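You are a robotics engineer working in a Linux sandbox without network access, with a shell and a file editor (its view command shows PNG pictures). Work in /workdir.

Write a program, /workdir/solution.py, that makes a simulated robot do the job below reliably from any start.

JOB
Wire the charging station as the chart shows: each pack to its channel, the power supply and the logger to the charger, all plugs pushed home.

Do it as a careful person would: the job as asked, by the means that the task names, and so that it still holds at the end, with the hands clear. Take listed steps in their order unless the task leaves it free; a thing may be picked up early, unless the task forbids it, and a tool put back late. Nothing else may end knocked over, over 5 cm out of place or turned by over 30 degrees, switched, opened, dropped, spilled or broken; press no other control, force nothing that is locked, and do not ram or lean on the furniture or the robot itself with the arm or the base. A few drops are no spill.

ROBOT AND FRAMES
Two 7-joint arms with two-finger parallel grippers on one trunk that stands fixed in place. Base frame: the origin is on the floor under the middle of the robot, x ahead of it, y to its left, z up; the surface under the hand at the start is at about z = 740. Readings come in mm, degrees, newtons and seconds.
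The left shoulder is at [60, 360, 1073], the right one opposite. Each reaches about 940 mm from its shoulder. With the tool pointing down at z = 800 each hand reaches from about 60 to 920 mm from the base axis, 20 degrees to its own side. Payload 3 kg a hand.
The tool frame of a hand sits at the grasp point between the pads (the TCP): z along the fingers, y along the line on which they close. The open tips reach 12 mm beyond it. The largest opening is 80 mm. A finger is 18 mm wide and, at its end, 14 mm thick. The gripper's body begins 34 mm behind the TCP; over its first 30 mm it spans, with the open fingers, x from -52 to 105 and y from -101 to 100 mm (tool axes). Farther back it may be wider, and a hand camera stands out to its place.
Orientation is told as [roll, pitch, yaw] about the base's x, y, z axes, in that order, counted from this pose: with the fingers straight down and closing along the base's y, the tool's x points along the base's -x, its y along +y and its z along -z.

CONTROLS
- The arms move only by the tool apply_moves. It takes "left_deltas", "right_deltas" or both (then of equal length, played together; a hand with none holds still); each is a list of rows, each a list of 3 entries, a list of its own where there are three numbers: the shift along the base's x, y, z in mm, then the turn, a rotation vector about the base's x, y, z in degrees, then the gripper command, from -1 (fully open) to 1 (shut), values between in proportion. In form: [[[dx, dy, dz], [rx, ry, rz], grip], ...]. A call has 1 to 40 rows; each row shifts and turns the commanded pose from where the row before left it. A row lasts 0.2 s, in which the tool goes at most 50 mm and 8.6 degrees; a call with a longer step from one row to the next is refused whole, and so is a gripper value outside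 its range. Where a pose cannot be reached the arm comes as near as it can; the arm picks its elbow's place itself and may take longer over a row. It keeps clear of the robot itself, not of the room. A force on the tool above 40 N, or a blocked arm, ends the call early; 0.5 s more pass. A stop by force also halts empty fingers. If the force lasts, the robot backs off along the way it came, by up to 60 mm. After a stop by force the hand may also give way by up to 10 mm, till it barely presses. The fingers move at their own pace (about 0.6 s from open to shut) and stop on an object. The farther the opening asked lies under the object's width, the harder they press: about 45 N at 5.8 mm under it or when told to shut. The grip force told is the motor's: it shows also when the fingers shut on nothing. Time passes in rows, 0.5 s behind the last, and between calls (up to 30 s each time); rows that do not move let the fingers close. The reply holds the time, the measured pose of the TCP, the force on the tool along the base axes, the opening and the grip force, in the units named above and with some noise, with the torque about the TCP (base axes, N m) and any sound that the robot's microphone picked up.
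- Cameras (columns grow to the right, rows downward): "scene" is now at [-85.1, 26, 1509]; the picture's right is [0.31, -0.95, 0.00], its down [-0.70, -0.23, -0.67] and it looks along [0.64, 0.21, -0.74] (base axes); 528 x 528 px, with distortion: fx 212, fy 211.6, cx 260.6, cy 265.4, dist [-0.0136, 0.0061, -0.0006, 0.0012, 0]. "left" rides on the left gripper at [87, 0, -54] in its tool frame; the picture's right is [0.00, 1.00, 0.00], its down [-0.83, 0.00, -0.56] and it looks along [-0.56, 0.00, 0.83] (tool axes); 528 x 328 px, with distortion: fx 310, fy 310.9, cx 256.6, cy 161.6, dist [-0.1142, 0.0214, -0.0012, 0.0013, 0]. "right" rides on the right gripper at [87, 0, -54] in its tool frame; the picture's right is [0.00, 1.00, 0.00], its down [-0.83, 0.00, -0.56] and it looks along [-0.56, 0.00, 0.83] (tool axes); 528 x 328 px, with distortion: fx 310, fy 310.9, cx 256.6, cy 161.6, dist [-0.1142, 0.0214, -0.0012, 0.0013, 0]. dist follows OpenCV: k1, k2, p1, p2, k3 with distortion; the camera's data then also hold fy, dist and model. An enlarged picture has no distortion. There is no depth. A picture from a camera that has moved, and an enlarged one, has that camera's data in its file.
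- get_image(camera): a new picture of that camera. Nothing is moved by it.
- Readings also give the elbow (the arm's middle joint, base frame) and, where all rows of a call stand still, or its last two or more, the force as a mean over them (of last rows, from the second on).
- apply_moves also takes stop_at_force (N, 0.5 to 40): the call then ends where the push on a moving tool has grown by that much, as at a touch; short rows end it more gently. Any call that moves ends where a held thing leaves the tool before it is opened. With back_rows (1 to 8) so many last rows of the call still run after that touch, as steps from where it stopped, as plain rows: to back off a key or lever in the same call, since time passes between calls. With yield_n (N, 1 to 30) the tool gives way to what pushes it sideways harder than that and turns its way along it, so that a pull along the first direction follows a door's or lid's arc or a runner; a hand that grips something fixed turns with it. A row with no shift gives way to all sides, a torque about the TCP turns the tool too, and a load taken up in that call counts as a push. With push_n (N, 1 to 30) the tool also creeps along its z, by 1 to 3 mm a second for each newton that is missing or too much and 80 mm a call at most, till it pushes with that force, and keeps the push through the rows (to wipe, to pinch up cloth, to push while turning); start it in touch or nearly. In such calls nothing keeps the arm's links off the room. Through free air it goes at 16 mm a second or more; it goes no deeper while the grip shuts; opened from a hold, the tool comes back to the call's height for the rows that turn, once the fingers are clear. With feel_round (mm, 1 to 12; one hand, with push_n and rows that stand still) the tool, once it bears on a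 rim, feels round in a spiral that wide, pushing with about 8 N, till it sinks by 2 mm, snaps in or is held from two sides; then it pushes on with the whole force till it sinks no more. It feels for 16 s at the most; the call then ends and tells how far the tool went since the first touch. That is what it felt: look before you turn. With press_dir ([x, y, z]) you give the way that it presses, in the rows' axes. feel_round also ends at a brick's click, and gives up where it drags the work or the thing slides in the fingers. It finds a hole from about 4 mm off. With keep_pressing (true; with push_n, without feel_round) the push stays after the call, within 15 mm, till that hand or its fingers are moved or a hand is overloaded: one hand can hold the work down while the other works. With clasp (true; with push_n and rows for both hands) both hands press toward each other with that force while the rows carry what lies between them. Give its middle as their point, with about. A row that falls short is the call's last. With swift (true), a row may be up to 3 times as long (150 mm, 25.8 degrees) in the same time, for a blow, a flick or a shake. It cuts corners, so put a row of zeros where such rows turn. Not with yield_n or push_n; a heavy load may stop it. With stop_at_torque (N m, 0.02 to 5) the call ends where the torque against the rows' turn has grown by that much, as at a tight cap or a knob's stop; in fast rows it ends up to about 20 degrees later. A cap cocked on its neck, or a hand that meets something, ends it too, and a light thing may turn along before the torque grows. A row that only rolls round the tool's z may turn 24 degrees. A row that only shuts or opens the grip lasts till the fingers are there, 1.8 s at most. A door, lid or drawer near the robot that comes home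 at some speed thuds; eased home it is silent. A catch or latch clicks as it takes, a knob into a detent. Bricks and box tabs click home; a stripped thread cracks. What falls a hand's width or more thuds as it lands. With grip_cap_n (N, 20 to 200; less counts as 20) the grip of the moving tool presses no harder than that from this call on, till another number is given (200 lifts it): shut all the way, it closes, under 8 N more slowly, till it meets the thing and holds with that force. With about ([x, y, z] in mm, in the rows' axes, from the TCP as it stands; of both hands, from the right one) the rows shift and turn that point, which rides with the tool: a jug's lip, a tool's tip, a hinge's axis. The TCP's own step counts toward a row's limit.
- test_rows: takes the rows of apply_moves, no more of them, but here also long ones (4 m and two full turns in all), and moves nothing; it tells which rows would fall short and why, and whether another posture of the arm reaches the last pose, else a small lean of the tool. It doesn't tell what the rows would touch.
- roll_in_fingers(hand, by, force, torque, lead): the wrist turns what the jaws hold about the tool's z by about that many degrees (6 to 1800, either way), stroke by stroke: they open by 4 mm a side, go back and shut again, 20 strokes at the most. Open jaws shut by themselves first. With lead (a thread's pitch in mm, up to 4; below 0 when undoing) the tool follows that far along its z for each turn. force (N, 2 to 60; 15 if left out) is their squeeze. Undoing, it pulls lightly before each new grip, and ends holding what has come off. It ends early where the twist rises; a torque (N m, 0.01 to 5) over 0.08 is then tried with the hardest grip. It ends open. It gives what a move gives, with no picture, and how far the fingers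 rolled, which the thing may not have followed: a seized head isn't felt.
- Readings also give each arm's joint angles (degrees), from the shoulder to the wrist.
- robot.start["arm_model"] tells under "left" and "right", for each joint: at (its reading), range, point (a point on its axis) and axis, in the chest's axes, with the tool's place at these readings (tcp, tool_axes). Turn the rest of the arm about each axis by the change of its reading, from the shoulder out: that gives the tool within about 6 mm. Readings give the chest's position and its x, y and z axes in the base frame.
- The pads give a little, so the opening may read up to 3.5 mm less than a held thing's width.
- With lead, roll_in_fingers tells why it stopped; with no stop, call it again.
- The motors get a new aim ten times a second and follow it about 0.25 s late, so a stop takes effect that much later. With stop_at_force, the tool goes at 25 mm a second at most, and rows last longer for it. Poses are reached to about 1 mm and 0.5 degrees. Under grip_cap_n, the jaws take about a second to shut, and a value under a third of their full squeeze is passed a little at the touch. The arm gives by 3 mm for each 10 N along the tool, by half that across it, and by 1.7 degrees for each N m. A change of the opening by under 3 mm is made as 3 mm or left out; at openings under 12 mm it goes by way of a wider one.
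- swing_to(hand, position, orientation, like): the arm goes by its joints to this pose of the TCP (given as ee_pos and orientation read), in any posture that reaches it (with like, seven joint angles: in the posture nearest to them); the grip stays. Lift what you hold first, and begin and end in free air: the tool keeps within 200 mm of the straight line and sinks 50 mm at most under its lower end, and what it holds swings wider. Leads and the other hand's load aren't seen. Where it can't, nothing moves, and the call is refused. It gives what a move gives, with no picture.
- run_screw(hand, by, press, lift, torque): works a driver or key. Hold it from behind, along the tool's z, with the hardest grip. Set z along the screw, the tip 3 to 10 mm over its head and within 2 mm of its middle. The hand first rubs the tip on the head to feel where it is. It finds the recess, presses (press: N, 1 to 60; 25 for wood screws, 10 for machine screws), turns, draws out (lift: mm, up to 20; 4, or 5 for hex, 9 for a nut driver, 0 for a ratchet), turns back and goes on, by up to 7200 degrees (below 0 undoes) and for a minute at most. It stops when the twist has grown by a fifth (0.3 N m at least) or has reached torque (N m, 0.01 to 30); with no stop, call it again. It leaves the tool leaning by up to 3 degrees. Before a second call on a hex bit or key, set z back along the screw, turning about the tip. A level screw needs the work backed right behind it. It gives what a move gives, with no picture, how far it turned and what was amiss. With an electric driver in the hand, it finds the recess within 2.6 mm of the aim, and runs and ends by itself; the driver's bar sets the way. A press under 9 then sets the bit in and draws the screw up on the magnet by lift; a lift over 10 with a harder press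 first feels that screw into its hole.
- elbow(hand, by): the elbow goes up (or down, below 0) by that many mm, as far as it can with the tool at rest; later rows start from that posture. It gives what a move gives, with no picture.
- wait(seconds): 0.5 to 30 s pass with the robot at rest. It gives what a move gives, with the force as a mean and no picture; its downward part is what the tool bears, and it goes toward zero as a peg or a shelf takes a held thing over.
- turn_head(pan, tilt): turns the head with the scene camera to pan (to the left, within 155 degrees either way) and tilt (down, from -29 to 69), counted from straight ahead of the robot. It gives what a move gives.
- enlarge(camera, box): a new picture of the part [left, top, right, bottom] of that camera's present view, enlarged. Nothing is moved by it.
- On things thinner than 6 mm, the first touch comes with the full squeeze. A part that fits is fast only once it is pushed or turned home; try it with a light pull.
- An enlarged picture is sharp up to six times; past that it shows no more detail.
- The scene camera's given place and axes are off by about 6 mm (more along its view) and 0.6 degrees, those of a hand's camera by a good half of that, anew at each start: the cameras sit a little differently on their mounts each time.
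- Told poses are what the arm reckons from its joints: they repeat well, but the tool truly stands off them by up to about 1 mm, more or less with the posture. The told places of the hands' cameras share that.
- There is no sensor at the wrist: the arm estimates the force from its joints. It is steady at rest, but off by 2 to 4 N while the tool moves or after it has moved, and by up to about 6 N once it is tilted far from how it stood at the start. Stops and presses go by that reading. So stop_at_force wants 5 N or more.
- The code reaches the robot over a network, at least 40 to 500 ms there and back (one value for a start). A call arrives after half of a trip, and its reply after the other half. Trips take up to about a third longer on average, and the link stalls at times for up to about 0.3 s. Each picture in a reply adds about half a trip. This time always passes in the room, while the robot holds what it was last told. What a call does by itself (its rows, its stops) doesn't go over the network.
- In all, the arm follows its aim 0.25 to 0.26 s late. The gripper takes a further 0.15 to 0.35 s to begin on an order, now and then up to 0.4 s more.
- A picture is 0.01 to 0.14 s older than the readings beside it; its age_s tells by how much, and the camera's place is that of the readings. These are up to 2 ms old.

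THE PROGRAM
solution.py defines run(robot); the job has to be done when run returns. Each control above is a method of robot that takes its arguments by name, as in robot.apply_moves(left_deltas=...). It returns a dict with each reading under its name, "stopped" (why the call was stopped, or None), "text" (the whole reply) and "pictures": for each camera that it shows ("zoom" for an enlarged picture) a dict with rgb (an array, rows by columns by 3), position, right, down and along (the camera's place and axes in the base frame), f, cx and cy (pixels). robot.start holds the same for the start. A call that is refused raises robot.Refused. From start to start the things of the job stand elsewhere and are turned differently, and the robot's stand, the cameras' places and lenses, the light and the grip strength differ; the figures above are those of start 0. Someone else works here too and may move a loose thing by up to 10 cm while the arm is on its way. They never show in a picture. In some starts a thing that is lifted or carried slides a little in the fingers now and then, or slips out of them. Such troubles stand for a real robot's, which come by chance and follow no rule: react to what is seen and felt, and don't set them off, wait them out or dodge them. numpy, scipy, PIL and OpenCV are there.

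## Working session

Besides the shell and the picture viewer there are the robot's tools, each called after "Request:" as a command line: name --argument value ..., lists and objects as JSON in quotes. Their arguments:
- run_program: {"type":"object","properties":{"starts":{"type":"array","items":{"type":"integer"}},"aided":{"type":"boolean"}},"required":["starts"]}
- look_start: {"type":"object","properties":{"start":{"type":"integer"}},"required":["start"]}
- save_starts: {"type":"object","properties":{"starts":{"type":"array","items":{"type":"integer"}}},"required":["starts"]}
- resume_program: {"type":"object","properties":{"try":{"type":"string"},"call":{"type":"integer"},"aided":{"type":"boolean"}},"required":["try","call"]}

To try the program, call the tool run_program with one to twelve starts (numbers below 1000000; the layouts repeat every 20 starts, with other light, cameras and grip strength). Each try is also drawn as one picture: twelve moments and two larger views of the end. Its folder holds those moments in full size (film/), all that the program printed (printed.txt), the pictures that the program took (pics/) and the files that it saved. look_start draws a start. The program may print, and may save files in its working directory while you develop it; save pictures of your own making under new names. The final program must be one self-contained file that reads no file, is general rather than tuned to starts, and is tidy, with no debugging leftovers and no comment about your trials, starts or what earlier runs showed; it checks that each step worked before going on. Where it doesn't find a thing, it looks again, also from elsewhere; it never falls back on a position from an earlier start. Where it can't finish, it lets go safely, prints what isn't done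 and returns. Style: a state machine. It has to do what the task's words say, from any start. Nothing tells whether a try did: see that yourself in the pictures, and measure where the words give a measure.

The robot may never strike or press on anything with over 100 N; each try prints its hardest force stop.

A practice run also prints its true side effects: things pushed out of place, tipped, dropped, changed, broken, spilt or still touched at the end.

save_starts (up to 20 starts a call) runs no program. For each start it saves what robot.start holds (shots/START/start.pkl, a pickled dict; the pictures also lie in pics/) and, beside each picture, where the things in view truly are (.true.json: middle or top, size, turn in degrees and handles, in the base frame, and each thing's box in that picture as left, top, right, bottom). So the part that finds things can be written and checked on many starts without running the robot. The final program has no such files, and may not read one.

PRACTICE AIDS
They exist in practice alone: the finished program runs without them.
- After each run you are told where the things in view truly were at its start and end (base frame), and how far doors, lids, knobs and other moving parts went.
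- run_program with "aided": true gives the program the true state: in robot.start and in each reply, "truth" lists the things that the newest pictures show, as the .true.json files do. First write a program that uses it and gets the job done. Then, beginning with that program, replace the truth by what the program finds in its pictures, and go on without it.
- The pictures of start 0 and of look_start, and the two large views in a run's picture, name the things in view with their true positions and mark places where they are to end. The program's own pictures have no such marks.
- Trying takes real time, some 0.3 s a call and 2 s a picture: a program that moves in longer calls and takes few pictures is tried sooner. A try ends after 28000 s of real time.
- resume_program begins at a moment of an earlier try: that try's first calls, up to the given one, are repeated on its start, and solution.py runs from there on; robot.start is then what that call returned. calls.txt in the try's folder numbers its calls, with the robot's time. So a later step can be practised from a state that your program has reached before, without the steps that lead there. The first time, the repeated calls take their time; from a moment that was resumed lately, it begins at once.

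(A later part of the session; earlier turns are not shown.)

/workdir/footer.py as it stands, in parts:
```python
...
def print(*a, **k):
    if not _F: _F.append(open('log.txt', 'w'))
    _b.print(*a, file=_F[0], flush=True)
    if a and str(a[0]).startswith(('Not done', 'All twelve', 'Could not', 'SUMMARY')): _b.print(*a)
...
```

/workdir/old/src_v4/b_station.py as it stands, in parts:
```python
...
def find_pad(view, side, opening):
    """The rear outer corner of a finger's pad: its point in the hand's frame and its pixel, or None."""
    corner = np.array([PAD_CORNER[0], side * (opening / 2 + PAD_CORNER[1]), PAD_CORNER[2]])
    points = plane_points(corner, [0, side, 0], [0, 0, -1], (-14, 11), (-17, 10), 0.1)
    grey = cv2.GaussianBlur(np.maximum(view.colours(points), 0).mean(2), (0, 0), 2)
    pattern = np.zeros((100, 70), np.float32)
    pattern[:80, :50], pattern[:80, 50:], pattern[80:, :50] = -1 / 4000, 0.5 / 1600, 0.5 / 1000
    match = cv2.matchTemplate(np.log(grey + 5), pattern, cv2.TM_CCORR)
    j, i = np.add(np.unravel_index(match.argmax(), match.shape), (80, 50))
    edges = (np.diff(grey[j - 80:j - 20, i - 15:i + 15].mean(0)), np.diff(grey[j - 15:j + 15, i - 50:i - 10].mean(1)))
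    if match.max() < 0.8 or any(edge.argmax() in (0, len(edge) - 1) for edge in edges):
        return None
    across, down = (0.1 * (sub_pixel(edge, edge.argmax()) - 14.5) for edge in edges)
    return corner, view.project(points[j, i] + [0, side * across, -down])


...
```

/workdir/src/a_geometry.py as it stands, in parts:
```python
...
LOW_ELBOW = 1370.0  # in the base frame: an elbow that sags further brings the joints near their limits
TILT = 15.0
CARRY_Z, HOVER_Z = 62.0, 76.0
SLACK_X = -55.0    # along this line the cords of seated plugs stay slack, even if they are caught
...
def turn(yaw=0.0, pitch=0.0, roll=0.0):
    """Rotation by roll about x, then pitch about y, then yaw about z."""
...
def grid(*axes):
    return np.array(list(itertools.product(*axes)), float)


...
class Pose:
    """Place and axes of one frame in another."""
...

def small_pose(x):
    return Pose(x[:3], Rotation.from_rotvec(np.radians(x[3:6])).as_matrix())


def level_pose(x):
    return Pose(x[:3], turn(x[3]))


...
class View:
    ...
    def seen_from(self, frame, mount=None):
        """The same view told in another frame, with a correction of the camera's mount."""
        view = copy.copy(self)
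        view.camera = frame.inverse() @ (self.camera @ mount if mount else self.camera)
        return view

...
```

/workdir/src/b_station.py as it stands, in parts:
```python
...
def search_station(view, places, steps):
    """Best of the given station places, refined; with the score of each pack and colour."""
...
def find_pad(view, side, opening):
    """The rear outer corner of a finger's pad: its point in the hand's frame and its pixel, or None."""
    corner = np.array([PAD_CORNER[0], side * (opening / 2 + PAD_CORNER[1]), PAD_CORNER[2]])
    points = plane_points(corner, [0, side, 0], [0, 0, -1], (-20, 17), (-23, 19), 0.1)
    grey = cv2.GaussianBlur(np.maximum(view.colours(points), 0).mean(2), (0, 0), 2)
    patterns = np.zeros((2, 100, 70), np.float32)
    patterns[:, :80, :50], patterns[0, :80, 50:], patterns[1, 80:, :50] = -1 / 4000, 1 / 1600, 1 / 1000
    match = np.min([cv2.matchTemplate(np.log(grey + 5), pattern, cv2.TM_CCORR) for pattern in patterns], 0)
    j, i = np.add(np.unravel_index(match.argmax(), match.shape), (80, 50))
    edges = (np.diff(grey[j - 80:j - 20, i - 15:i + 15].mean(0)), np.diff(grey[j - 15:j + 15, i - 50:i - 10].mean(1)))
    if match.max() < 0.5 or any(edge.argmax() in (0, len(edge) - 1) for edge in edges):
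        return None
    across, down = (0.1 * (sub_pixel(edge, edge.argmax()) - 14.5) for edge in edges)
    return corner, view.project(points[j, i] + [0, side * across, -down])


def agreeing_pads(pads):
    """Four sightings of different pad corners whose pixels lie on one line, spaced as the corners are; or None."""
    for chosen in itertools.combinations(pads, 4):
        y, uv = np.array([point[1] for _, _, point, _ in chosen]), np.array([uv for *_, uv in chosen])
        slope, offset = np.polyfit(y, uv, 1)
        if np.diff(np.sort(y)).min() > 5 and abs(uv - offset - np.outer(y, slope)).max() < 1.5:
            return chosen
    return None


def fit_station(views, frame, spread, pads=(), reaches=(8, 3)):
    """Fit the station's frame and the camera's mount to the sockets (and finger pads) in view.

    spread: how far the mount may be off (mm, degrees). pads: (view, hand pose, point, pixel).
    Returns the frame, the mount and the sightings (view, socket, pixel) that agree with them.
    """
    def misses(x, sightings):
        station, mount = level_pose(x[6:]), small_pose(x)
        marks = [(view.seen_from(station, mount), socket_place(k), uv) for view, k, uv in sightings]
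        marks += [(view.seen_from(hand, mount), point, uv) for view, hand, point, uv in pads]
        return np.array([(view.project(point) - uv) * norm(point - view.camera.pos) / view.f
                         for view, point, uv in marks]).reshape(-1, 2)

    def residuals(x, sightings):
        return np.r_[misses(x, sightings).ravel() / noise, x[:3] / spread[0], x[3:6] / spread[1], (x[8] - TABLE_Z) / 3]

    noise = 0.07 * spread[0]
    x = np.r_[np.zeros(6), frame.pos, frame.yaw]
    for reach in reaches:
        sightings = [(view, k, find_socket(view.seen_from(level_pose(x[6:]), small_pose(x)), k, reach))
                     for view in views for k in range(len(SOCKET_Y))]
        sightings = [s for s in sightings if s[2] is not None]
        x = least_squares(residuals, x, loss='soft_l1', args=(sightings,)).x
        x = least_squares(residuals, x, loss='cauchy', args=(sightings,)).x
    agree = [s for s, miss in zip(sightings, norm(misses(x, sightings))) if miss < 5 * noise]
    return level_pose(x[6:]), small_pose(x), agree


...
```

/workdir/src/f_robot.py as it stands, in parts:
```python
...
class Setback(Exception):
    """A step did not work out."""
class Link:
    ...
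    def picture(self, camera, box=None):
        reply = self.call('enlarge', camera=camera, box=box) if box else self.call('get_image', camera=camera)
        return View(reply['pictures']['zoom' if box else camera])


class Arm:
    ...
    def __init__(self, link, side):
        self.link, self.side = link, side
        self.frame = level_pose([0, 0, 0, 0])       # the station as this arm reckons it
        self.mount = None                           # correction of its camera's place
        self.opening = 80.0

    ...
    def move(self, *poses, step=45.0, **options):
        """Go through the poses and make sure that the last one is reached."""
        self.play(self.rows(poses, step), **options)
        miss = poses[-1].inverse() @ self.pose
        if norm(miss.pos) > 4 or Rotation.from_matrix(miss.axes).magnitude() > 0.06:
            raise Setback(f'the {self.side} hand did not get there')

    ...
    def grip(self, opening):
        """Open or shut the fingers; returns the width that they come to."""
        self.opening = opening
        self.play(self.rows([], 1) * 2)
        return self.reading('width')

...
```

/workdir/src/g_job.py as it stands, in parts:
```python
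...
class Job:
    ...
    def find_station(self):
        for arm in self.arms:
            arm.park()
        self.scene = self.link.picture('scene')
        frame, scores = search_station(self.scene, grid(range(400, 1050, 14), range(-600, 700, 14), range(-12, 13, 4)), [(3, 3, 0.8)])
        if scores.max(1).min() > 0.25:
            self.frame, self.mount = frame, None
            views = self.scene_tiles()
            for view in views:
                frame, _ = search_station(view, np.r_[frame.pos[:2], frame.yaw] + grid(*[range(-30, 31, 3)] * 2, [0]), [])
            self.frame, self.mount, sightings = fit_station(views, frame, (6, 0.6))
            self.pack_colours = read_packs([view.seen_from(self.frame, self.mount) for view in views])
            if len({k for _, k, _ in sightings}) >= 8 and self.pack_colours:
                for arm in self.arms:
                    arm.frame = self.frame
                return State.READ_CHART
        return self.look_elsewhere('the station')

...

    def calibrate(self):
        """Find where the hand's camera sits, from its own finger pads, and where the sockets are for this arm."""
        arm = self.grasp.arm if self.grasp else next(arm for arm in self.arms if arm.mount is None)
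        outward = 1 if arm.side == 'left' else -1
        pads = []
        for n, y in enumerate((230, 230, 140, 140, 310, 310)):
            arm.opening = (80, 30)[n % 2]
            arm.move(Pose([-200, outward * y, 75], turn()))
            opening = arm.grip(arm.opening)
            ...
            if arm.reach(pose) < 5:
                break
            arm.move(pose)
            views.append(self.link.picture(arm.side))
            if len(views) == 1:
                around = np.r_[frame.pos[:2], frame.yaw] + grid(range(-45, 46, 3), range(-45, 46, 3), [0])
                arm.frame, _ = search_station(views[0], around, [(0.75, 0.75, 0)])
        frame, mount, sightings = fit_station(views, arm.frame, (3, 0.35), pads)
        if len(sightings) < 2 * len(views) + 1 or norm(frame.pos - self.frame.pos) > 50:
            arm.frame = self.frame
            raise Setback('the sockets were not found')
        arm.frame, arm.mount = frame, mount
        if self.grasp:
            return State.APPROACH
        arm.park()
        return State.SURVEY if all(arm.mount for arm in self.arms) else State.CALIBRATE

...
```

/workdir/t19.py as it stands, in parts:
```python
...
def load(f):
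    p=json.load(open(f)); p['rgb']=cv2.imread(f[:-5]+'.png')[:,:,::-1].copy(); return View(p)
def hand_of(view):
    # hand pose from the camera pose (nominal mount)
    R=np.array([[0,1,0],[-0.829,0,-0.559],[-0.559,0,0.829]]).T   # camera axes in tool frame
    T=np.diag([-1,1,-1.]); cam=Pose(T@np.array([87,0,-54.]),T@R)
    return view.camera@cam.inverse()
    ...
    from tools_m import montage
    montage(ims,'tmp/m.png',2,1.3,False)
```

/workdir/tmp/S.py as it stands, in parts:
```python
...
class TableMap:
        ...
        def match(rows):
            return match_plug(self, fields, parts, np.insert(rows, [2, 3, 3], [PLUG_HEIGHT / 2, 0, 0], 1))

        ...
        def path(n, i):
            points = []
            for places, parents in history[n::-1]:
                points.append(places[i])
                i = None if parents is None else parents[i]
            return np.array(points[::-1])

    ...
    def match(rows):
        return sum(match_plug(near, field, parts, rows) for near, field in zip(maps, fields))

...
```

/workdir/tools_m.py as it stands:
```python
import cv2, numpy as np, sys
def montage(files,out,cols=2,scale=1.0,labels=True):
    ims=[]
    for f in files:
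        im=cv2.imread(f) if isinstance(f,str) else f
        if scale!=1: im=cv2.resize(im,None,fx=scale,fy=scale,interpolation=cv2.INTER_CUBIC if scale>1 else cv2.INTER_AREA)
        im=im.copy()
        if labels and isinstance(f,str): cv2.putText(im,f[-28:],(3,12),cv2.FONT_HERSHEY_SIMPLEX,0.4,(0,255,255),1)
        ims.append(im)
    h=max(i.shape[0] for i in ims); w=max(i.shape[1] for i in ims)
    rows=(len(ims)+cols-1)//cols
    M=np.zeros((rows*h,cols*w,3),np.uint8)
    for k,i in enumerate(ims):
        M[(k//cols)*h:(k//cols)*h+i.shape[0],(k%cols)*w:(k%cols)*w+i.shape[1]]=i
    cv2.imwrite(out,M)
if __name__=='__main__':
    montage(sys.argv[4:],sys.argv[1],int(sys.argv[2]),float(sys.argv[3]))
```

```bash
cd /workdir; cat > t22.py <<'E'
exec(open('t19.py').read().split("if __name__")[0])
import os
def pad_pics(d):
    W={}
    for l in open(d+'/log.txt'):
        m=re.match(r'\s+c(\d+) t\S+ ([lr]) n\d+ .* w ([\d.]+) F',l)
        if m: W[int(m[1])]=(m[2],float(m[3]))
    calls=[int(l.split()[0]) for l in open(d+'/calls.txt') if l.split()[3] == 'enlarge']
    files=sorted(glob.glob(d+'/pics/*_zoom.json'),key=lambda f:int(os.path.basename(f).split('_')[0]))
    for n,f in zip(calls,files):
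        p=json.load(open(f))
        if 380<p['f']<470 and n-1 in W and p['position'][2]<900: yield f,*W[n-1]
if __name__=='__main__':
  for d in sorted(glob.glob('runs/0*_start*')):
    if not os.path.exists(d+'/log.txt') or not os.path.exists(d+'/calls.txt'): continue
    P={'l':[],'r':[]}; N={'l':0,'r':0}
    for f,a,o in pad_pics(d):
        v=load(f); h=hand_of(v); N[a]+=1
        for side in (-1,1):
            r=find_pad(v.seen_from(h),side,o)
            if r: P[a].append((v,h,*r))
    for a in 'lr':
        if N[a]:
            c=P[a]
            if len(c)>=3:
                y=np.array([p[2][1] for p in c]); uv=np.array([p[3] for p in c]); s,o=np.polyfit(y,uv,1); res=abs(uv-o-np.outer(y,s)).max()
            else: res=-1; s=o=0
            print(d,a,'pics',N[a],'corners',len(c),'res %.2f'%res,'OK' if agreeing_pads(c) else 'NONE',s,o)
E
python3 t22.py > tmp/t22.txt; wc -l tmp/t22.txt; grep -c OK tmp/t22.txt; grep NONE tmp/t22.txt; awk '{print $8}' tmp/t22.txt | sort -n | awk '{a[NR]=$1} END{print a[int(NR*.5)],a[int(NR*.75)],a[int(NR*.9)],a[int(NR*.95)]}'; head -5 tmp/t22.txt
```

```text
119 tmp/t22.txt
83
runs/010_start21 l pics 2 corners 3 res 0.72 NONE [4.6  0.01] [236.67 203.5 ]
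runs/010_start34 l pics 2 corners 4 res 1.83 NONE [4.64 0.04] [243.73 188.53]
runs/011_start21 l pics 2 corners 3 res 0.71 NONE [4.6  0.01] [236.66 203.5 ]
runs/011_start24 l pics 2 corners 3 res 0.64 NONE [ 4.53 -0.01] [228.7  191.81]
runs/011_start34 l pics 2 corners 3 res 0.78 NONE [4.67 0.01] [242.85 189.44]
runs/012_start45 r pics 2 corners 4 res 25.20 NONE [ 4.76 -0.15] [252.04 178.04]
runs/013_start41 r pics 2 corners 4 res 3.85 NONE [ 4.46 -0.06] [253.24 181.63]
runs/013_start43 l pics 2 corners 4 res 4.06 NONE [ 4.32 -0.06] [250.86 205.75]
runs/013_start44 l pics 2 corners 4 res 2.18 NONE [ 4.37 -0.05] [258.42 183.63]
runs/013_start46 l pics 2 corners 4 res 36.66 NONE [4.34 0.48] [275.1  186.75]
runs/013_start47 l pics 2 corners 3 res 0.60 NONE [ 4.65 -0.03] [239.63 205.73]
runs/014_start41 r pics 2 corners 3 res 0.71 NONE [4.5  0.02] [254.42 183.95]
runs/014_start44 l pics 2 corners 4 res 2.49 NONE [ 4.37 -0.06] [258.31 183.42]
runs/014_start49 l pics 2 corners 4 res 3.24 NONE [ 4.35 -0.03] [251.67 181.81]
runs/014_start49 r pics 2 corners 4 res 2.82 NONE [ 4.32 -0.04] [248.63 194.04]
runs/014_start53 r pics 2 corners 4 res 16.03 NONE [ 4.47 -0.09] [244.97 169.15]
runs/016_start55 l pics 2 corners 3 res 1.09 NONE [ 4.84 -0.  ] [271.33 222.87]
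runs/016_start55 r pics 2 corners 3 res 0.78 NONE [ 4.54 -0.03] [261.87 187.85]
runs/016_start59 r pics 3 corners 5 res 37.28 NONE [ 4.27 -0.13] [248.83 188.87]
runs/016_start60 l pics 2 corners 4 res 6.14 NONE [4.44 0.06] [263.  204.5]
runs/016_start69 l pics 2 corners 4 res 3.46 NONE [4.45 0.07] [233.41 191.85]
runs/017_start61 l pics 2 corners 3 res 10.52 NONE [ 4.15 -0.29] [254.67 180.32]
runs/017_start64 r pics 2 corners 4 res 28.45 NONE [4.39 0.17] [242.48 192.8 ]
runs/017_start65 r pics 2 corners 4 res 17.75 NONE [ 4.69 -0.14] [254.17 185.53]
runs/017_start67 r pics 2 corners 4 res 12.38 NONE [ 4.71 -0.16] [244.63 200.29]
runs/017_start70 l pics 2 corners 3 res 0.49 NONE [4.21 0.01] [242.2  193.98]
runs/017_start70 r pics 2 corners 3 res 0.70 NONE [ 4.72 -0.01] [233.79 209.98]
runs/017_start71 l pics 2 corners 4 res 11.08 NONE [ 4.26 -0.16] [248.22 184.07]
runs/017_start73 r pics 2 corners 4 res 3.18 NONE [ 4.42 -0.02] [241.32 189.17]
runs/020_start74 r pics 2 corners 4 res 2.61 NONE [ 4.16 -0.03] [252.46 172.65]
runs/020_start75 r pics 2 corners 3 res 15.52 NONE [ 4.01 -0.46] [227.62 197.18]
runs/020_start79 l pics 2 corners 4 res 4.01 NONE [4.4 0. ] [247.97 183.78]
runs/020_start80 r pics 2 corners 3 res 0.64 NONE [ 4.31 -0.01] [252.36 199.95]
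runs/020_start82 r pics 2 corners 4 res 16.57 NONE [ 4.71 -0.33] [260.35 196.01]
runs/020_start83 r pics 2 corners 4 res 3.12 NONE [4.5  0.05] [237.11 184.92]
runs/020_start86 l pics 2 corners 4 res 51.00 NONE [ 4.01 -0.27] [253.34 192.45]
0.77 1.06 10.52 17.75
runs/010_start20 l pics 2 corners 4 res 0.79 OK [ 4.51 -0.02] [254.34 182.44]
runs/010_start20 r pics 2 corners 4 res 0.46 OK [4.64 0.  ] [252.99 193.3 ]
runs/010_start21 l pics 2 corners 3 res 0.72 NONE [4.6  0.01] [236.67 203.5 ]
runs/010_start22 l pics 2 corners 4 res 0.70 OK [ 4.29 -0.  ] [256.63 191.1 ]
runs/010_start34 l pics 2 corners 4 res 1.83 NONE [4.64 0.04] [243.73 188.53]
```

```bash
cd /workdir; cat > t23.py <<'E'
exec(open('t22.py').read().split("if __name__=='__main__':\n  for")[0])
from tools_m import montage
ims=[]
for t in sys.argv[1:]:
    tag,a=t.split(':'); r,s=tag.split('_'); d=f'runs/{r}_start{s}'
    for f,b,o in pad_pics(d):
        if b!=a: continue
        v=load(f); h=hand_of(v); im=v.rgb.copy()
        for side in (-1,1):
            r=find_pad(v.seen_from(h),side,o)
            if r: cv2.circle(im,tuple(int(round(x)) for x in r[1]),4,(0,255,0),1)
        im=np.ascontiguousarray(im[130:]); cv2.putText(im,t,(200,20),0,0.5,(0,255,255),1)
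        ims.append(im[:,:,::-1])
montage(ims,'tmp/m.png',2,1.4,False)
E
python3 t23.py 013_41:r 013_43:l 014_53:r 016_60:l 017_64:r 017_71:l 020_79:l
```

```text
(no output)
```

View /workdir/tmp/m.png

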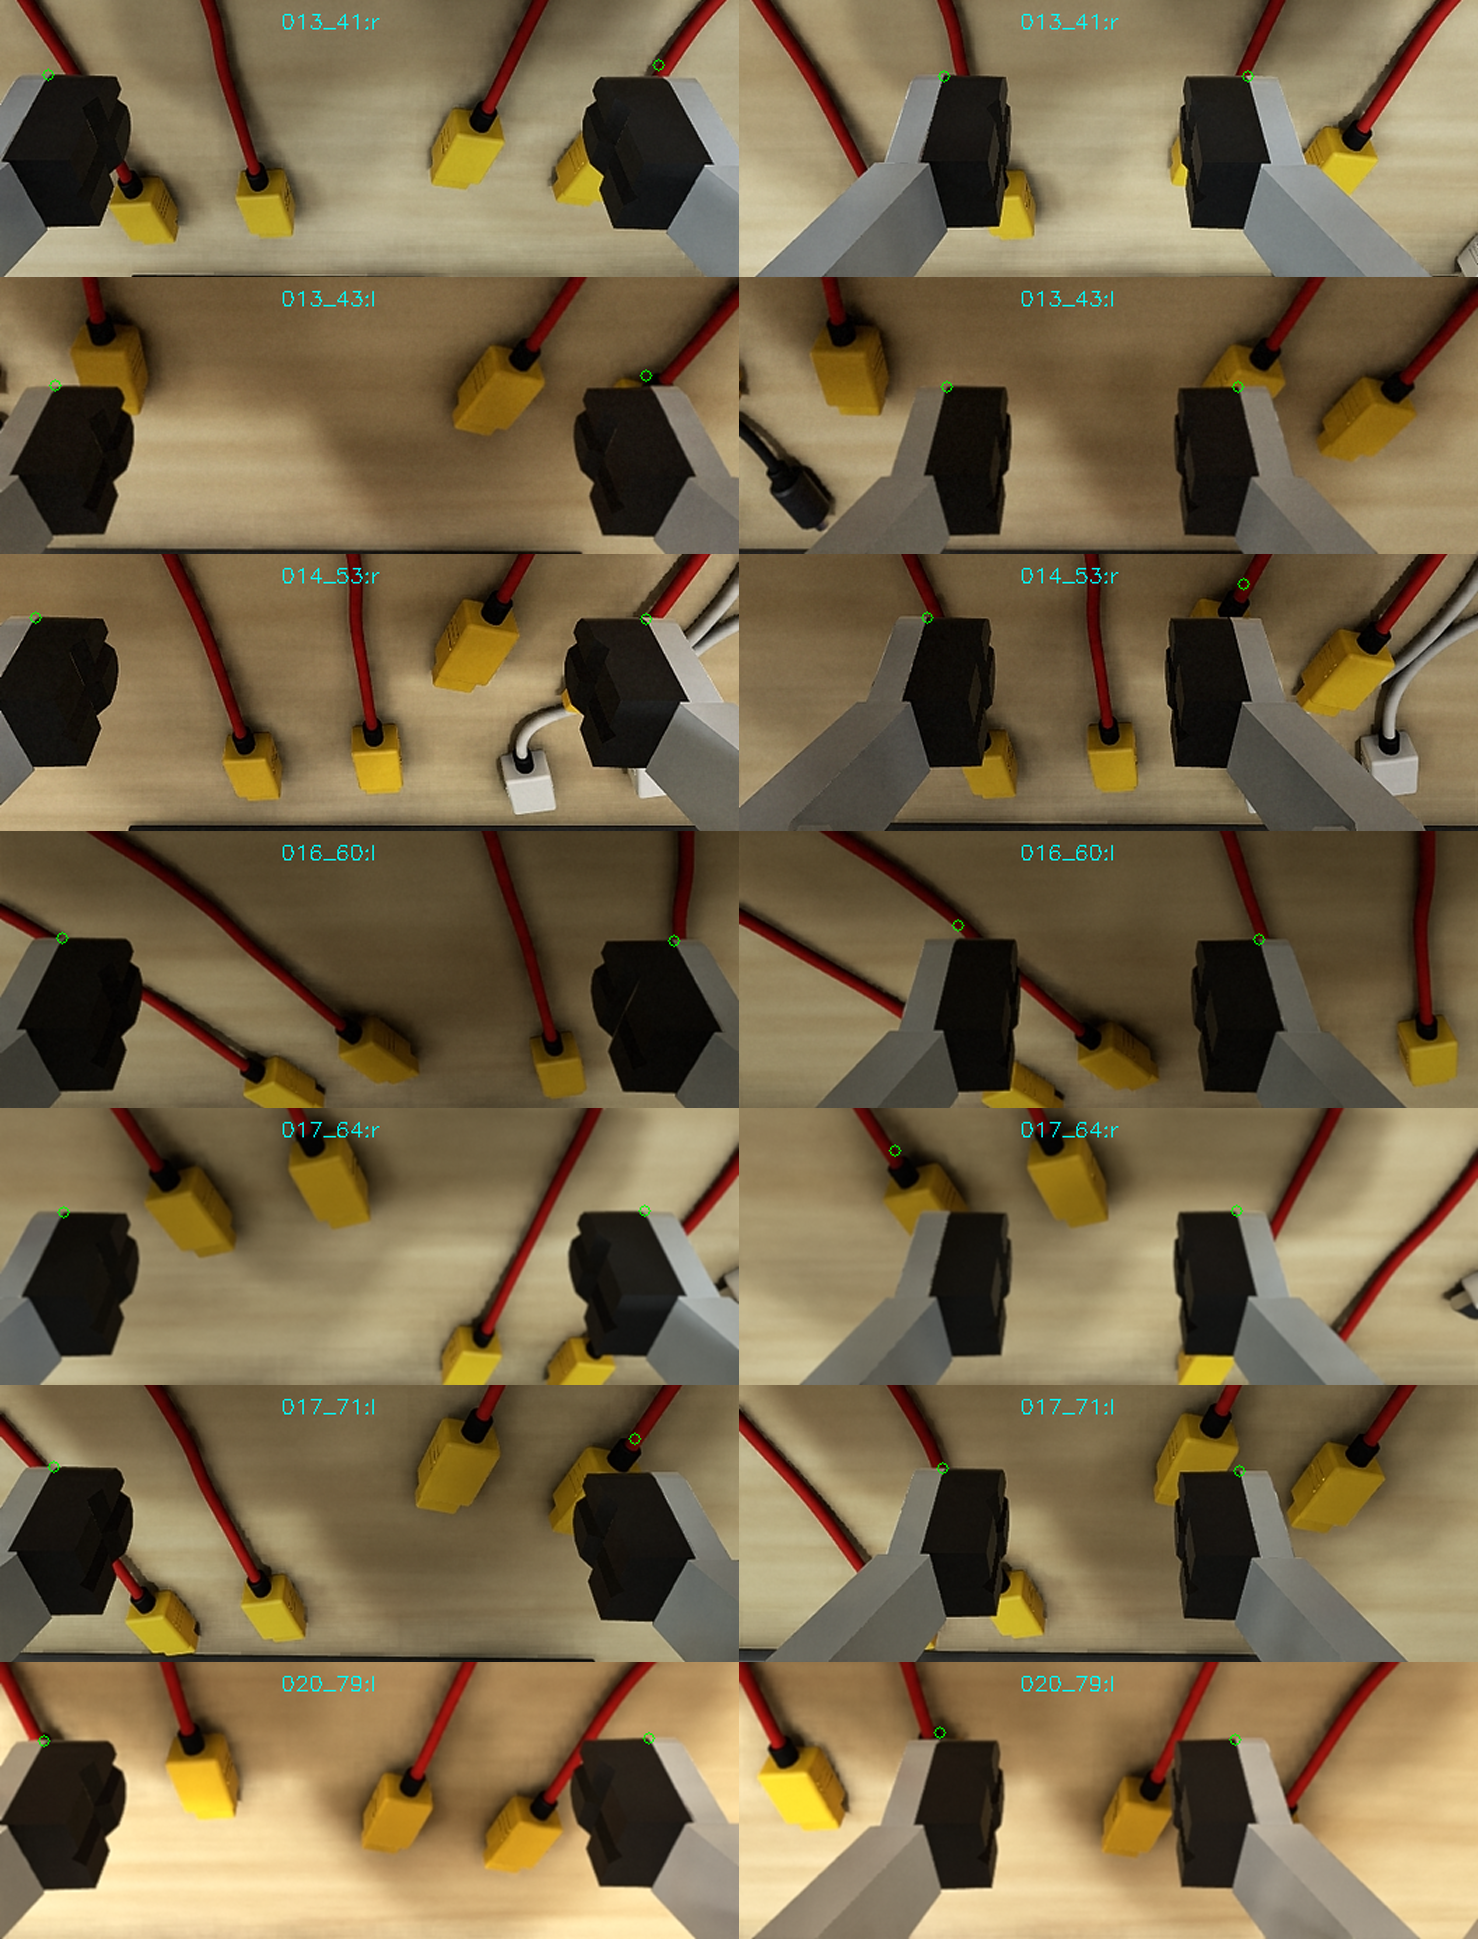

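```bash
cd /workdir; sed -i 's/np.maximum(view.colours(points), 0).mean(2), (0, 0), 2)/np.maximum(view.colours(points), 0).max(2), (0, 0), 2)/' src/b_station.py
python3 t22.py > tmp/t22.txt; grep -c OK tmp/t22.txt; grep NONE tmp/t22.txt | cut -c1-60
cp src/b_station.py tmp/b_min.py
sed -i 's/match = np.min(\[cv2.matchTemplate(np.log(grey + 5)/match = np.mean([cv2.matchTemplate(np.log(grey + 5)/' src/b_station.py
python3 t22.py > tmp/t22.txt; grep -c OK tmp/t22.txt; grep NONE tmp/t22.txt | cut -c1-60
```

```text
96
runs/010_start21 l pics 2 corners 3 res 0.72 NONE [4.6  0.01
runs/010_start34 l pics 2 corners 4 res 1.81 NONE [4.64 0.04
runs/011_start21 l pics 2 corners 3 res 0.72 NONE [4.6  0.01
runs/011_start24 l pics 2 corners 3 res 0.64 NONE [ 4.53 -0.
runs/011_start34 l pics 2 corners 4 res 1.85 NONE [4.64 0.04
runs/012_start45 r pics 2 corners 4 res 26.70 NONE [ 4.75 -0
runs/013_start46 l pics 2 corners 4 res 35.50 NONE [4.36 0.4
runs/013_start47 l pics 2 corners 3 res 0.59 NONE [ 4.65 -0.
runs/014_start53 r pics 2 corners 3 res 0.68 NONE [4.44 0.01
runs/016_start55 l pics 2 corners 3 res 1.08 NONE [ 4.84 -0.
runs/016_start59 r pics 3 corners 6 res 45.95 NONE [ 4.13 -0
runs/016_start69 l pics 2 corners 4 res 3.41 NONE [4.45 0.07
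runs/017_start61 l pics 2 corners 3 res 10.20 NONE [ 4.06 -0
runs/017_start64 r pics 2 corners 4 res 28.46 NONE [4.36 0.1
runs/017_start67 r pics 2 corners 4 res 3.88 NONE [4.52 0.06
runs/017_start70 l pics 2 corners 3 res 0.50 NONE [4.21 0.01
runs/017_start70 r pics 2 corners 3 res 0.70 NONE [ 4.72 -0.
runs/017_start71 l pics 2 corners 4 res 10.97 NONE [ 4.19 -0
runs/017_start73 r pics 2 corners 3 res 0.80 NONE [4.46 0.03
runs/020_start75 r pics 2 corners 4 res 57.34 NONE [ 4.37 -0
runs/020_start79 l pics 2 corners 3 res 1.38 NONE [4.38 0.07
runs/020_start83 r pics 2 corners 4 res 3.08 NONE [4.5  0.05
runs/020_start86 l pics 2 corners 4 res 51.00 NONE [ 4.01 -0
111
runs/010_start21 l pics 2 corners 4 res 16.67 NONE [4.29 0.0
runs/011_start21 l pics 2 corners 4 res 16.66 NONE [4.29 0.0
runs/011_start24 l pics 2 corners 4 res 11.06 NONE [ 4.33 -0
runs/017_start61 l pics 2 corners 4 res 10.41 NONE [ 4.14 -0
runs/017_start70 r pics 2 corners 4 res 11.38 NONE [ 4.51 -0
runs/017_start71 l pics 2 corners 4 res 10.96 NONE [ 4.19 -0
runs/020_start75 r pics 2 corners 4 res 46.37 NONE [ 4.3  -0
runs/020_start86 l pics 2 corners 4 res 18.90 NONE [4.6 0. ]
```

```bash
cd /workdir; python3 t23.py 010_21:l 011_24:l 017_61:l 017_70:r 020_75:r
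```

```text
(no output)
```

View /workdir/tmp/m.png

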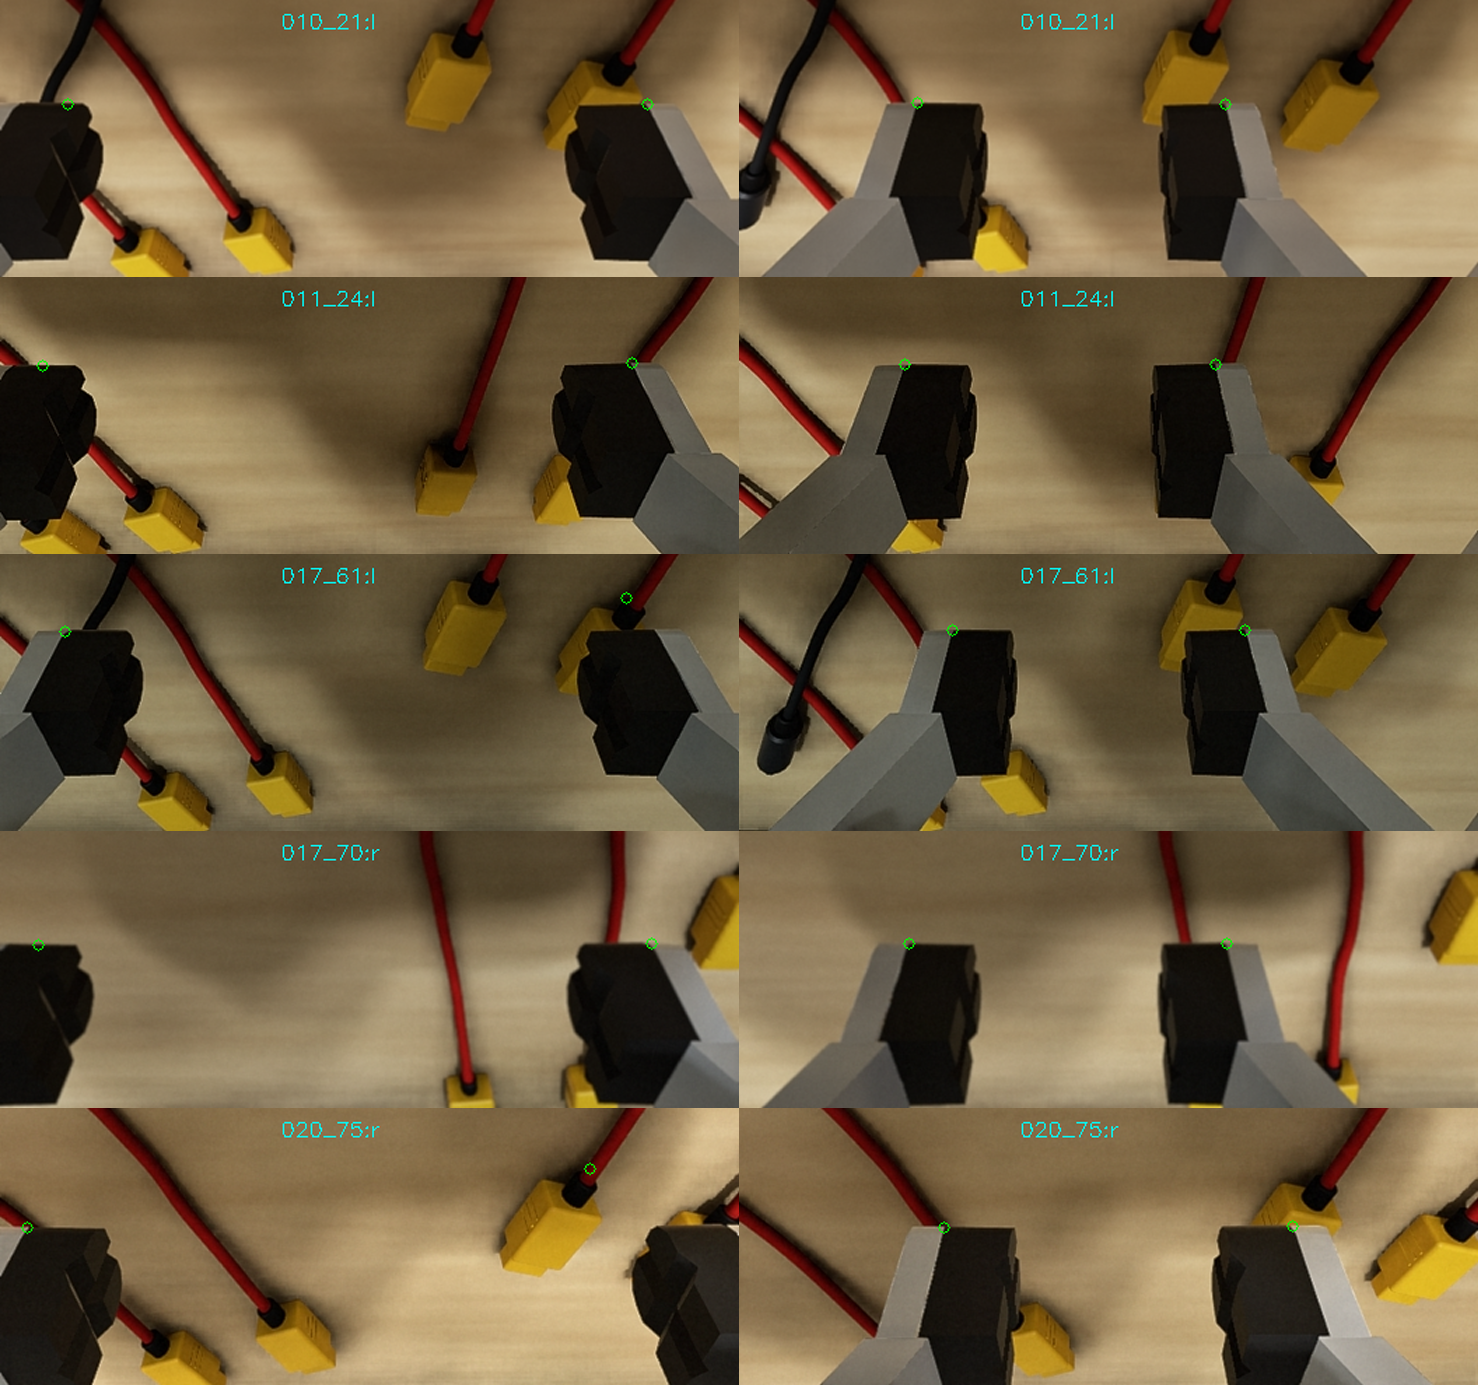

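```bash
cd /workdir; python3 - <<'E'
s=open('src/b_station.py').read()
s=s.replace('''    patterns = np.zeros((2, 100, 70), np.float32)
    patterns[:, :80, :50], patterns[0, :80, 50:], patterns[1, 80:, :50] = -1 / 4000, 1 / 1600, 1 / 1000
    match = np.mean([cv2.matchTemplate(np.log(grey + 5), pattern, cv2.TM_CCORR) for pattern in patterns], 0)
''','''    pattern = np.zeros((100, 70), np.float32)
    pattern[:80, :50], pattern[:80, 50:], pattern[80:, :50] = -1 / 4000, 0.5 / 1600, 0.5 / 1000
    match = cv2.matchTemplate(np.log(grey + 5), pattern, cv2.TM_CCORR)
''').replace('if match.max() < 0.5 or any(edge','if match.max() < 0.7 or any(edge')
old=s[s.index('def agreeing_pads'):s.index('def fit_station')]
s=s.replace(old,'''def agreeing_pads(pads):
    """The most sightings of pad corners whose pixels are spaced as the corners are; None under four different ones."""
    for count in range(len(pads), 3, -1):
        for chosen in itertools.combinations(pads, count):
            y, uv = np.array([point[1] for _, _, point, _ in chosen]), np.array([uv for *_, uv in chosen])
            if (np.diff(np.sort(y)) > 5).sum() >= 3:
                slope, offset = np.polyfit(y, uv, 1)
                if abs(uv - offset - np.outer(y, slope)).max() < 1.5:
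                    return chosen
    return None


''')
s=s.replace('''    x = np.r_[np.zeros(6), frame.pos, frame.yaw]
    for reach in reaches:
''','''    x = least_squares(residuals, np.r_[np.zeros(6), frame.pos, frame.yaw], args=([],)).x
    for reach in (8, 3):
''').replace("def fit_station(views, frame, spread, pads=(), reaches=(8, 3)):","def fit_station(views, frame, spread, pads=()):")
open('src/b_station.py','w').write(s)

s=open('src/g_job.py').read()
old=s[s.index('    def calibrate(self):'):s.index('        if len(sightings) < 2 * len(views)')]
new='''    def sight_pads(self, arm, outward):
        """The corners of a hand's pads in its own camera, at several openings and over changing ground."""
        sightings = []
        for n, (y, opening) in enumerate(zip((230, 205, 180, 140, 110, 270, 300, 330), itertools.cycle((64, 20, 42)))):
            arm.opening = opening
            arm.move(Pose([-200, outward * y, 75], turn()))
            width = arm.grip(opening)
            view = self.link.picture(arm.side, [84, 216, 444, 328])
            corners = [find_pad(view.seen_from(arm.told_pose), side, width) for side in (-1, 1)]
            sightings += [(view, arm.told_pose, *corner) for corner in corners if corner]
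            pads = agreeing_pads(sightings)
            if pads and n >= 2:
                return pads
        raise Setback('the finger pads were not found')

    def calibrate(self):
        """Find where the hand's camera sits, from its own finger pads, and where the sockets are for this arm."""
        arm = self.grasp.arm if self.grasp else next(arm for arm in self.arms if arm.mount is None)
        outward = 1 if arm.side == 'left' else -1
        pads = self.sight_pads(arm, outward)
        frame, mount, _ = fit_station([], arm.frame, HAND_MOUNT_SPREAD, pads)
        arm.opening = 80
        views = []
        for x, y, z in ((-70, 195, 100), (-42, 250, 82), (-42, 90, 82), (-42, -70, 82), (-42, -230, 82)):
            pose = Pose([x, outward * y, z], turn(0, -TILT))
            if arm.reach(pose) < 5:
                break
            arm.move(pose)
            views.append(self.link.picture(arm.side))
            if len(views) == 1:
                around = np.r_[frame.pos[:2], frame.yaw] + grid(range(-45, 46, 3), range(-45, 46, 3), [0])
                arm.frame, _ = search_station(views[0].seen_from(BASE, mount), around, [(0.75, 0.75, 0)])
        frame, mount, sightings = fit_station(views, arm.frame, HAND_MOUNT_SPREAD, pads)
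'''
s=s.replace(old,new)
s=s.replace("fit_station(views, frame, (6, 0.6))","fit_station(views, frame, HEAD_MOUNT_SPREAD)")
open('src/g_job.py','w').write(s)

s=open('src/a_geometry.py').read()
s=s.replace('''TILT = 15.0
''','''HEAD_MOUNT_SPREAD, HAND_MOUNT_SPREAD = (6, 0.6), (3, 0.35)    # how far a camera sits off its told place and axes
TILT = 15.0
''')
s=s.replace('''def small_pose(x):''','''BASE = Pose([0, 0, 0], np.eye(3))


def small_pose(x):''')
open('src/a_geometry.py','w').write(s)
s=open('src/f_robot.py').read()
s=s.replace("self.frame = level_pose([0, 0, 0, 0])       # the station","self.frame = BASE                           # the station")
open('src/f_robot.py','w').write(s)
E
python3 t22.py > tmp/t22.txt; grep -c OK tmp/t22.txt
cat > t24.py <<'E'
exec(open('t22.py').read().split("if __name__=='__main__':\n  for")[0])
import pickle
for d in sorted(glob.glob('runs/0[12]*_start*')):
    if not d.split('/')[1][:3] in sys.argv[1:]: continue
    if not os.path.exists(d+'/states.pkl'): continue
    S=pickle.load(open(d+'/states.pkl','rb'))
    if not S: continue
    st=S[min(S)]
    for k,(a,side) in enumerate((('l','left'),('r','right'))):
        P=[]
        for f,b,o in pad_pics(d):
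            if b!=a: continue
            v=load(f); h=hand_of(v)
            for s in (-1,1):
                r=find_pad(v.seen_from(h),s,o)
                if r: P.append((v,h,*r))
        pads=agreeing_pads(P)
        if not pads:
            best=None
            for c in itertools.combinations(P,3):
                y=np.array([p[2][1] for p in c]); uv=np.array([p[3] for p in c]); s,o=np.polyfit(y,uv,1); res=abs(uv-o-np.outer(y,s)).max()
                if best is None or res<best[0]: best=res,c
            pads=best[1]
        views=[load(f) for f in sorted(glob.glob(d+f'/pics/0[0-5]?_{side}.json')) if not os.path.basename(f).startswith('000')]
        views=[v for v in views if abs(hand_of(v).pitch+15)<1.5 and hand_of(v).pos[2]>818][:5]
        frame=Pose(*st['frame'])
        fr,mount,_=fit_station([],frame,HAND_MOUNT_SPREAD,pads)
        around=np.r_[frame.pos[:2],frame.yaw]+grid(range(-45,46,3),range(-45,46,3),[0])
        f1,_=search_station(views[0].seen_from(BASE,mount),around,[(0.75,0.75,0)])
        f2,m2,sg=fit_station(views,f1,HAND_MOUNT_SPREAD,pads)
        print(d[5:],a,len(pads),'m0',mount.pos,'m',m2.pos,'f1',f1.pos[:2],'f2',f2.pos,'%.2f'%f2.yaw,'vs old',f2.pos-st['arms'][k][0][0],len(sg),len(views))
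E
python3 t24.py 020 017
```

```text
111
017_start61 l 3 m0 [-0.72  2.36 -1.59] m [-0.67  2.01 -1.48] f1 [806.05 176.37] f2 [802.01 174.57 740.68] 0.00 vs old [ 1.22 -0.22  0.54] 24 5
017_start61 r 4 m0 [-2.97  0.7  -1.09] m [-3.09  0.8  -1.11] f1 [796.3  171.12] f2 [800.86 173.53 740.3 ] -0.11 vs old [ 0.26 -1.37  0.68] 14 3
017_start62 l 4 m0 [-0.94 -0.5  -0.89] m [-0.85 -0.74 -0.82] f1 [701.45 125.4 ] f2 [700.57 124.93 739.38] -0.07 vs old [1.11 0.2  0.62] 23 5
017_start62 r 4 m0 [ 3.22  1.07 -1.39] m [ 3.45  0.58 -1.23] f1 [697.7 120.9] f2 [701.09 123.12 740.99] -0.02 vs old [ 0.79 -1.32  1.03] 20 4
017_start63 l 4 m0 [-0.86  2.97  0.89] m [-0.67  2.92  0.9 ] f1 [749.36 126.3 ] f2 [751.   124.85 739.88] -0.04 vs old [ 0.84 -0.2   0.44] 23 5
017_start63 r 4 m0 [-1.77  1.52 -2.26] m [-2.24  1.12 -2.12] f1 [745.61 121.05] f2 [750.61 123.42 740.54] -0.07 vs old [ 0.44 -0.8   0.41] 13 3
017_start64 l 4 m0 [-1.28 -2.35 -2.61] m [-1.63 -1.94 -2.72] f1 [699.78 124.73] f2 [700.75 125.27 739.93] 0.00 vs old [1.24 0.17 0.55] 23 5
017_start64 r 4 m0 [ 0.18 -2.7  -3.48] m [ 0.02 -2.3  -3.59] f1 [698.28 120.98] f2 [700.1  124.11 740.64] 0.06 vs old [ 0.93 -1.45  0.67] 19 4
017_start65 l 4 m0 [ 0.8  -1.23  3.37] m [ 0.83 -1.18  3.35] f1 [596.39 123.12] f2 [599.89 124.87 740.4 ] 0.06 vs old [0.02 0.02 0.07] 21 5
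017_start65 r 4 m0 [-1.35  3.26  7.99] m [-1.49  3.43  7.94] f1 [597.89 123.87] f2 [600.59 125.56 740.48] 0.02 vs old [0.18 1.59 0.74] 18 4
017_start66 l 4 m0 [3.79 2.07 2.06] m [3.9  0.89 2.42] f1 [648.54 123.78] f2 [650.41 123.73 740.62] -0.09 vs old [ 0.63 -0.41  0.39] 23 5
017_start66 r 4 m0 [-3.29  2.19  3.57] m [-3.24  3.25  3.25] f1 [646.29 123.03] f2 [648.94 124.72 740.31] -0.05 vs old [-0.87  0.11  0.62] 19 4
017_start67 l 4 m0 [-2.98  1.64 -0.55] m [-3.42  1.76 -0.57] f1 [696.88 124.67] f2 [700.04 124.3  740.04] -0.02 vs old [ 0.33 -0.59  0.26] 24 5
017_start67 r 4 m0 [ 3.21 -1.58  3.6 ] m [ 3.25 -1.64  3.63] f1 [696.13 122.42] f2 [700.32 124.42 740.51] -0.04 vs old [-0.62  0.63  0.44] 18 4
017_start68 l 4 m0 [-0.87 -0.34  6.08] m [-0.87 -0.11  6.01] f1 [604.   124.62] f2 [601.02 124.28 740.69] 0.05 vs old [ 0.96 -0.27  0.26] 21 5
017_start68 r 4 m0 [3.14 3.72 2.14] m [3.42 3.21 2.3 ] f1 [595.   121.62] f2 [599.51 123.97 740.71] -0.00 vs old [-0.58 -0.63  0.33] 19 4
017_start70 l 4 m0 [ 2.43 -0.57 -3.8 ] m [ 3.08 -0.25 -3.88] f1 [701.65 124.16] f2 [700.57 126.05 739.59] 0.05 vs old [0.6  0.54 0.52] 23 5
017_start70 r 3 m0 [ 3.88 -0.71  6.87] m [ 3.6  -0.5   6.85] f1 [696.4  122.66] f2 [701.33 124.7  740.03] 0.15 vs old [ 8.14  3.99 -1.54] 18 4
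017_start71 l 3 m0 [ 0.31  1.31 -0.34] m [ 0.46  0.61 -0.1 ] f1 [754.43 127.11] f2 [751.38 124.63 740.47] -0.03 vs old [ 0.93 -0.18  0.92] 23 5
017_start71 r 4 m0 [-0.49  0.79  7.95] m [-0.22  0.99  7.89] f1 [743.93 121.86] f2 [749.13 123.98 740.5 ] 0.02 vs old [-0.45 -1.18  0.67] 13 3
017_start72 l 4 m0 [ 2.07 -0.61 -0.44] m [ 2.03 -0.29 -0.54] f1 [750.58 171.63] f2 [751.27 174.42 740.56] 0.01 vs old [ 1.27 -0.12  0.51] 22 5
017_start72 r 4 m0 [-0.19  2.   -3.7 ] m [-0.42  2.18 -3.75] f1 [746.83 175.38] f2 [749.68 173.91 740.27] 0.21 vs old [ 0.67 -1.21  0.58] 14 3
017_start73 l 4 m0 [-0.95 -1.39  5.32] m [-1.06 -0.61  5.07] f1 [649.74 126.8 ] f2 [649.62 125.49 739.81] -0.04 vs old [0.16 0.49 0.22] 21 5
017_start73 r 4 m0 [2.27 1.67 1.54] m [2.87 1.64 1.59] f1 [647.49 125.3 ] f2 [651.46 125.48 740.29] -0.04 vs old [1.12 0.85 1.06] 18 4
020_start74 l 4 m0 [ 1.92  2.5  -7.32] m [ 2.14  2.92 -7.42] f1 [647.89 224.18] f2 [650.92 224.32 739.35] -0.02 vs old [ 1.2  -0.52  0.02] 24 5
020_start74 r 4 m0 [-0.05  3.94 -4.49] m [-0.35  3.96 -4.49] f1 [644.89 221.93] f2 [649.34 224.34 740.5 ] 0.05 vs old [-0.61 -0.58  0.58] 14 3
020_start75 l 5 m0 [3.94 1.45 1.47] m [3.78 1.37 1.47] f1 [596.79 223.4 ] f2 [599.54 224.63 739.37] -0.22 vs old [0.29 0.21 0.07] 22 5
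020_start75 r 3 m0 [-3.32  0.86 14.28] m [-3.7   0.86 14.22] f1 [599.04 222.65] f2 [601.23 225.54 740.72] 0.02 vs old [1.42 0.79 0.83] 17 4
020_start76 l 4 m0 [-2.    1.31 -1.04] m [-2.3   1.13 -0.99] f1 [746.51 122.4 ] f2 [749.35 124.29 739.2 ] -0.05 vs old [-0.   -0.87  0.11] 24 5
020_start76 r 4 m0 [3.06 0.15 1.24] m [ 2.87 -0.03  1.28] f1 [745.01 125.4 ] f2 [749.8  127.21 741.46] -0.17 vs old [-0.79  0.9   0.73] 13 3
020_start77 l 4 m0 [-0.17  4.44  1.64] m [-0.15  3.51  1.9 ] f1 [746.13 173.61] f2 [749.69 173.3  739.67] -0.14 vs old [ 0.85 -0.41  0.45] 23 5
020_start77 r 4 m0 [ 1.97 -1.14 -0.6 ] m [ 3.49 -0.97 -0.57] f1 [744.63 172.86] f2 [750.63 173.94 740.9 ] -0.17 vs old [-0.57 -0.44  0.53] 13 3
020_start78 l 4 m0 [ 4.24  3.6  -1.04] m [ 3.46  3.4  -1.05] f1 [699.02 124.84] f2 [701.2  125.2  739.94] -0.02 vs old [ 1.22 -0.09  0.6 ] 24 5
020_start78 r 4 m0 [-4.14 -1.12 -0.57] m [-4.69 -0.64 -0.67] f1 [696.02 119.59] f2 [700.64 122.77 739.98] 0.03 vs old [ 0.67 -1.42  0.87] 19 4
020_start79 l 4 m0 [1.23 2.63 0.47] m [1.08 2.53 0.49] f1 [708.72 121.67] f2 [700.48 125.45 740.25] -0.01 vs old [0.45 0.85 0.29] 23 5
020_start79 r 4 m0 [-1.7  -0.09  0.13] m [-2.56 -0.41  0.28] f1 [695.22 122.42] f2 [701.46 125.38 740.89] 0.03 vs old [1.74 0.33 1.47] 19 4
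020_start80 l 4 m0 [-0.51  0.21 -1.34] m [-0.98  0.97 -1.55] f1 [748.72 174.25] f2 [749.58 174.93 739.6 ] 0.01 vs old [ 0.12 -0.1   0.07] 24 5
020_start80 r 4 m0 [ 0.21 -1.29 -1.88] m [ 0.33 -0.28 -2.18] f1 [743.47 173.5 ] f2 [750.71 175.46 739.94] -0.04 vs old [0.66 0.88 1.09] 13 3
020_start81 l 4 m0 [-0.26 -1.71 -1.09] m [-0.62 -1.81 -1.06] f1 [799.31 172.56] f2 [800.85 174.98 740.32] -0.03 vs old [1.14 0.39 0.56] 23 5
020_start81 r 4 m0 [-0.48  2.41  2.98] m [-0.6   3.    2.82] f1 [799.31 171.06] f2 [801.24 173.83 741.  ] 0.07 vs old [ 1.13 -1.26  1.15] 13 3
020_start82 l 4 m0 [-0.95 -0.18 -1.27] m [-0.87 -1.   -1.02] f1 [707.23 121.27] f2 [700.65 124.85 740.42] 0.07 vs old [ 0.72 -0.78  0.34] 22 5
020_start82 r 4 m0 [ 0.08 -1.41  1.65] m [ 0.11 -1.3   1.61] f1 [693.73 122.77] f2 [698.58 124.2  740.79] 0.05 vs old [-0.99 -0.63  0.79] 19 4
020_start83 l 4 m0 [ 1.91 -0.11 -0.41] m [ 2.42 -0.44 -0.28] f1 [751.26 126.38] f2 [749.8  124.35 740.1 ] 0.04 vs old [ 0.5  -0.83  0.73] 23 5
020_start83 r 4 m0 [3.65 3.14 3.22] m [2.3  2.84 3.23] f1 [744.51 123.38] f2 [749.34 124.62 741.48] 0.06 vs old [-0.94 -0.    0.7 ] 14 3
020_start86 l 3 m0 [-5.62  2.43 10.87] m [-6.04  2.44 10.82] f1 [650.93 126.76] f2 [650.25 124.9  740.36] -0.04 vs old [ 8.36 -3.81 -2.89] 21 5
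020_start86 r 4 m0 [-1.74 -1.73  6.8 ] m [-1.58 -0.78  6.48] f1 [648.68 124.51] f2 [650.35 126.34 740.64] 0.11 vs old [1.12 0.73 0.91] 18 4
020_start87 l 4 m0 [ 1.38  2.52 -0.19] m [ 1.11  2.51 -0.19] f1 [700.09 123.52] f2 [700.98 125.94 739.59] 0.03 vs old [0.9  0.44 0.34] 24 5
020_start87 r 4 m0 [-0.21  0.77 -7.38] m [-0.41 -1.56 -6.71] f1 [693.34 125.02] f2 [706.67 125.04 736.94] 0.25 vs old [ 6.53 -0.6  -3.35] 16 3
```

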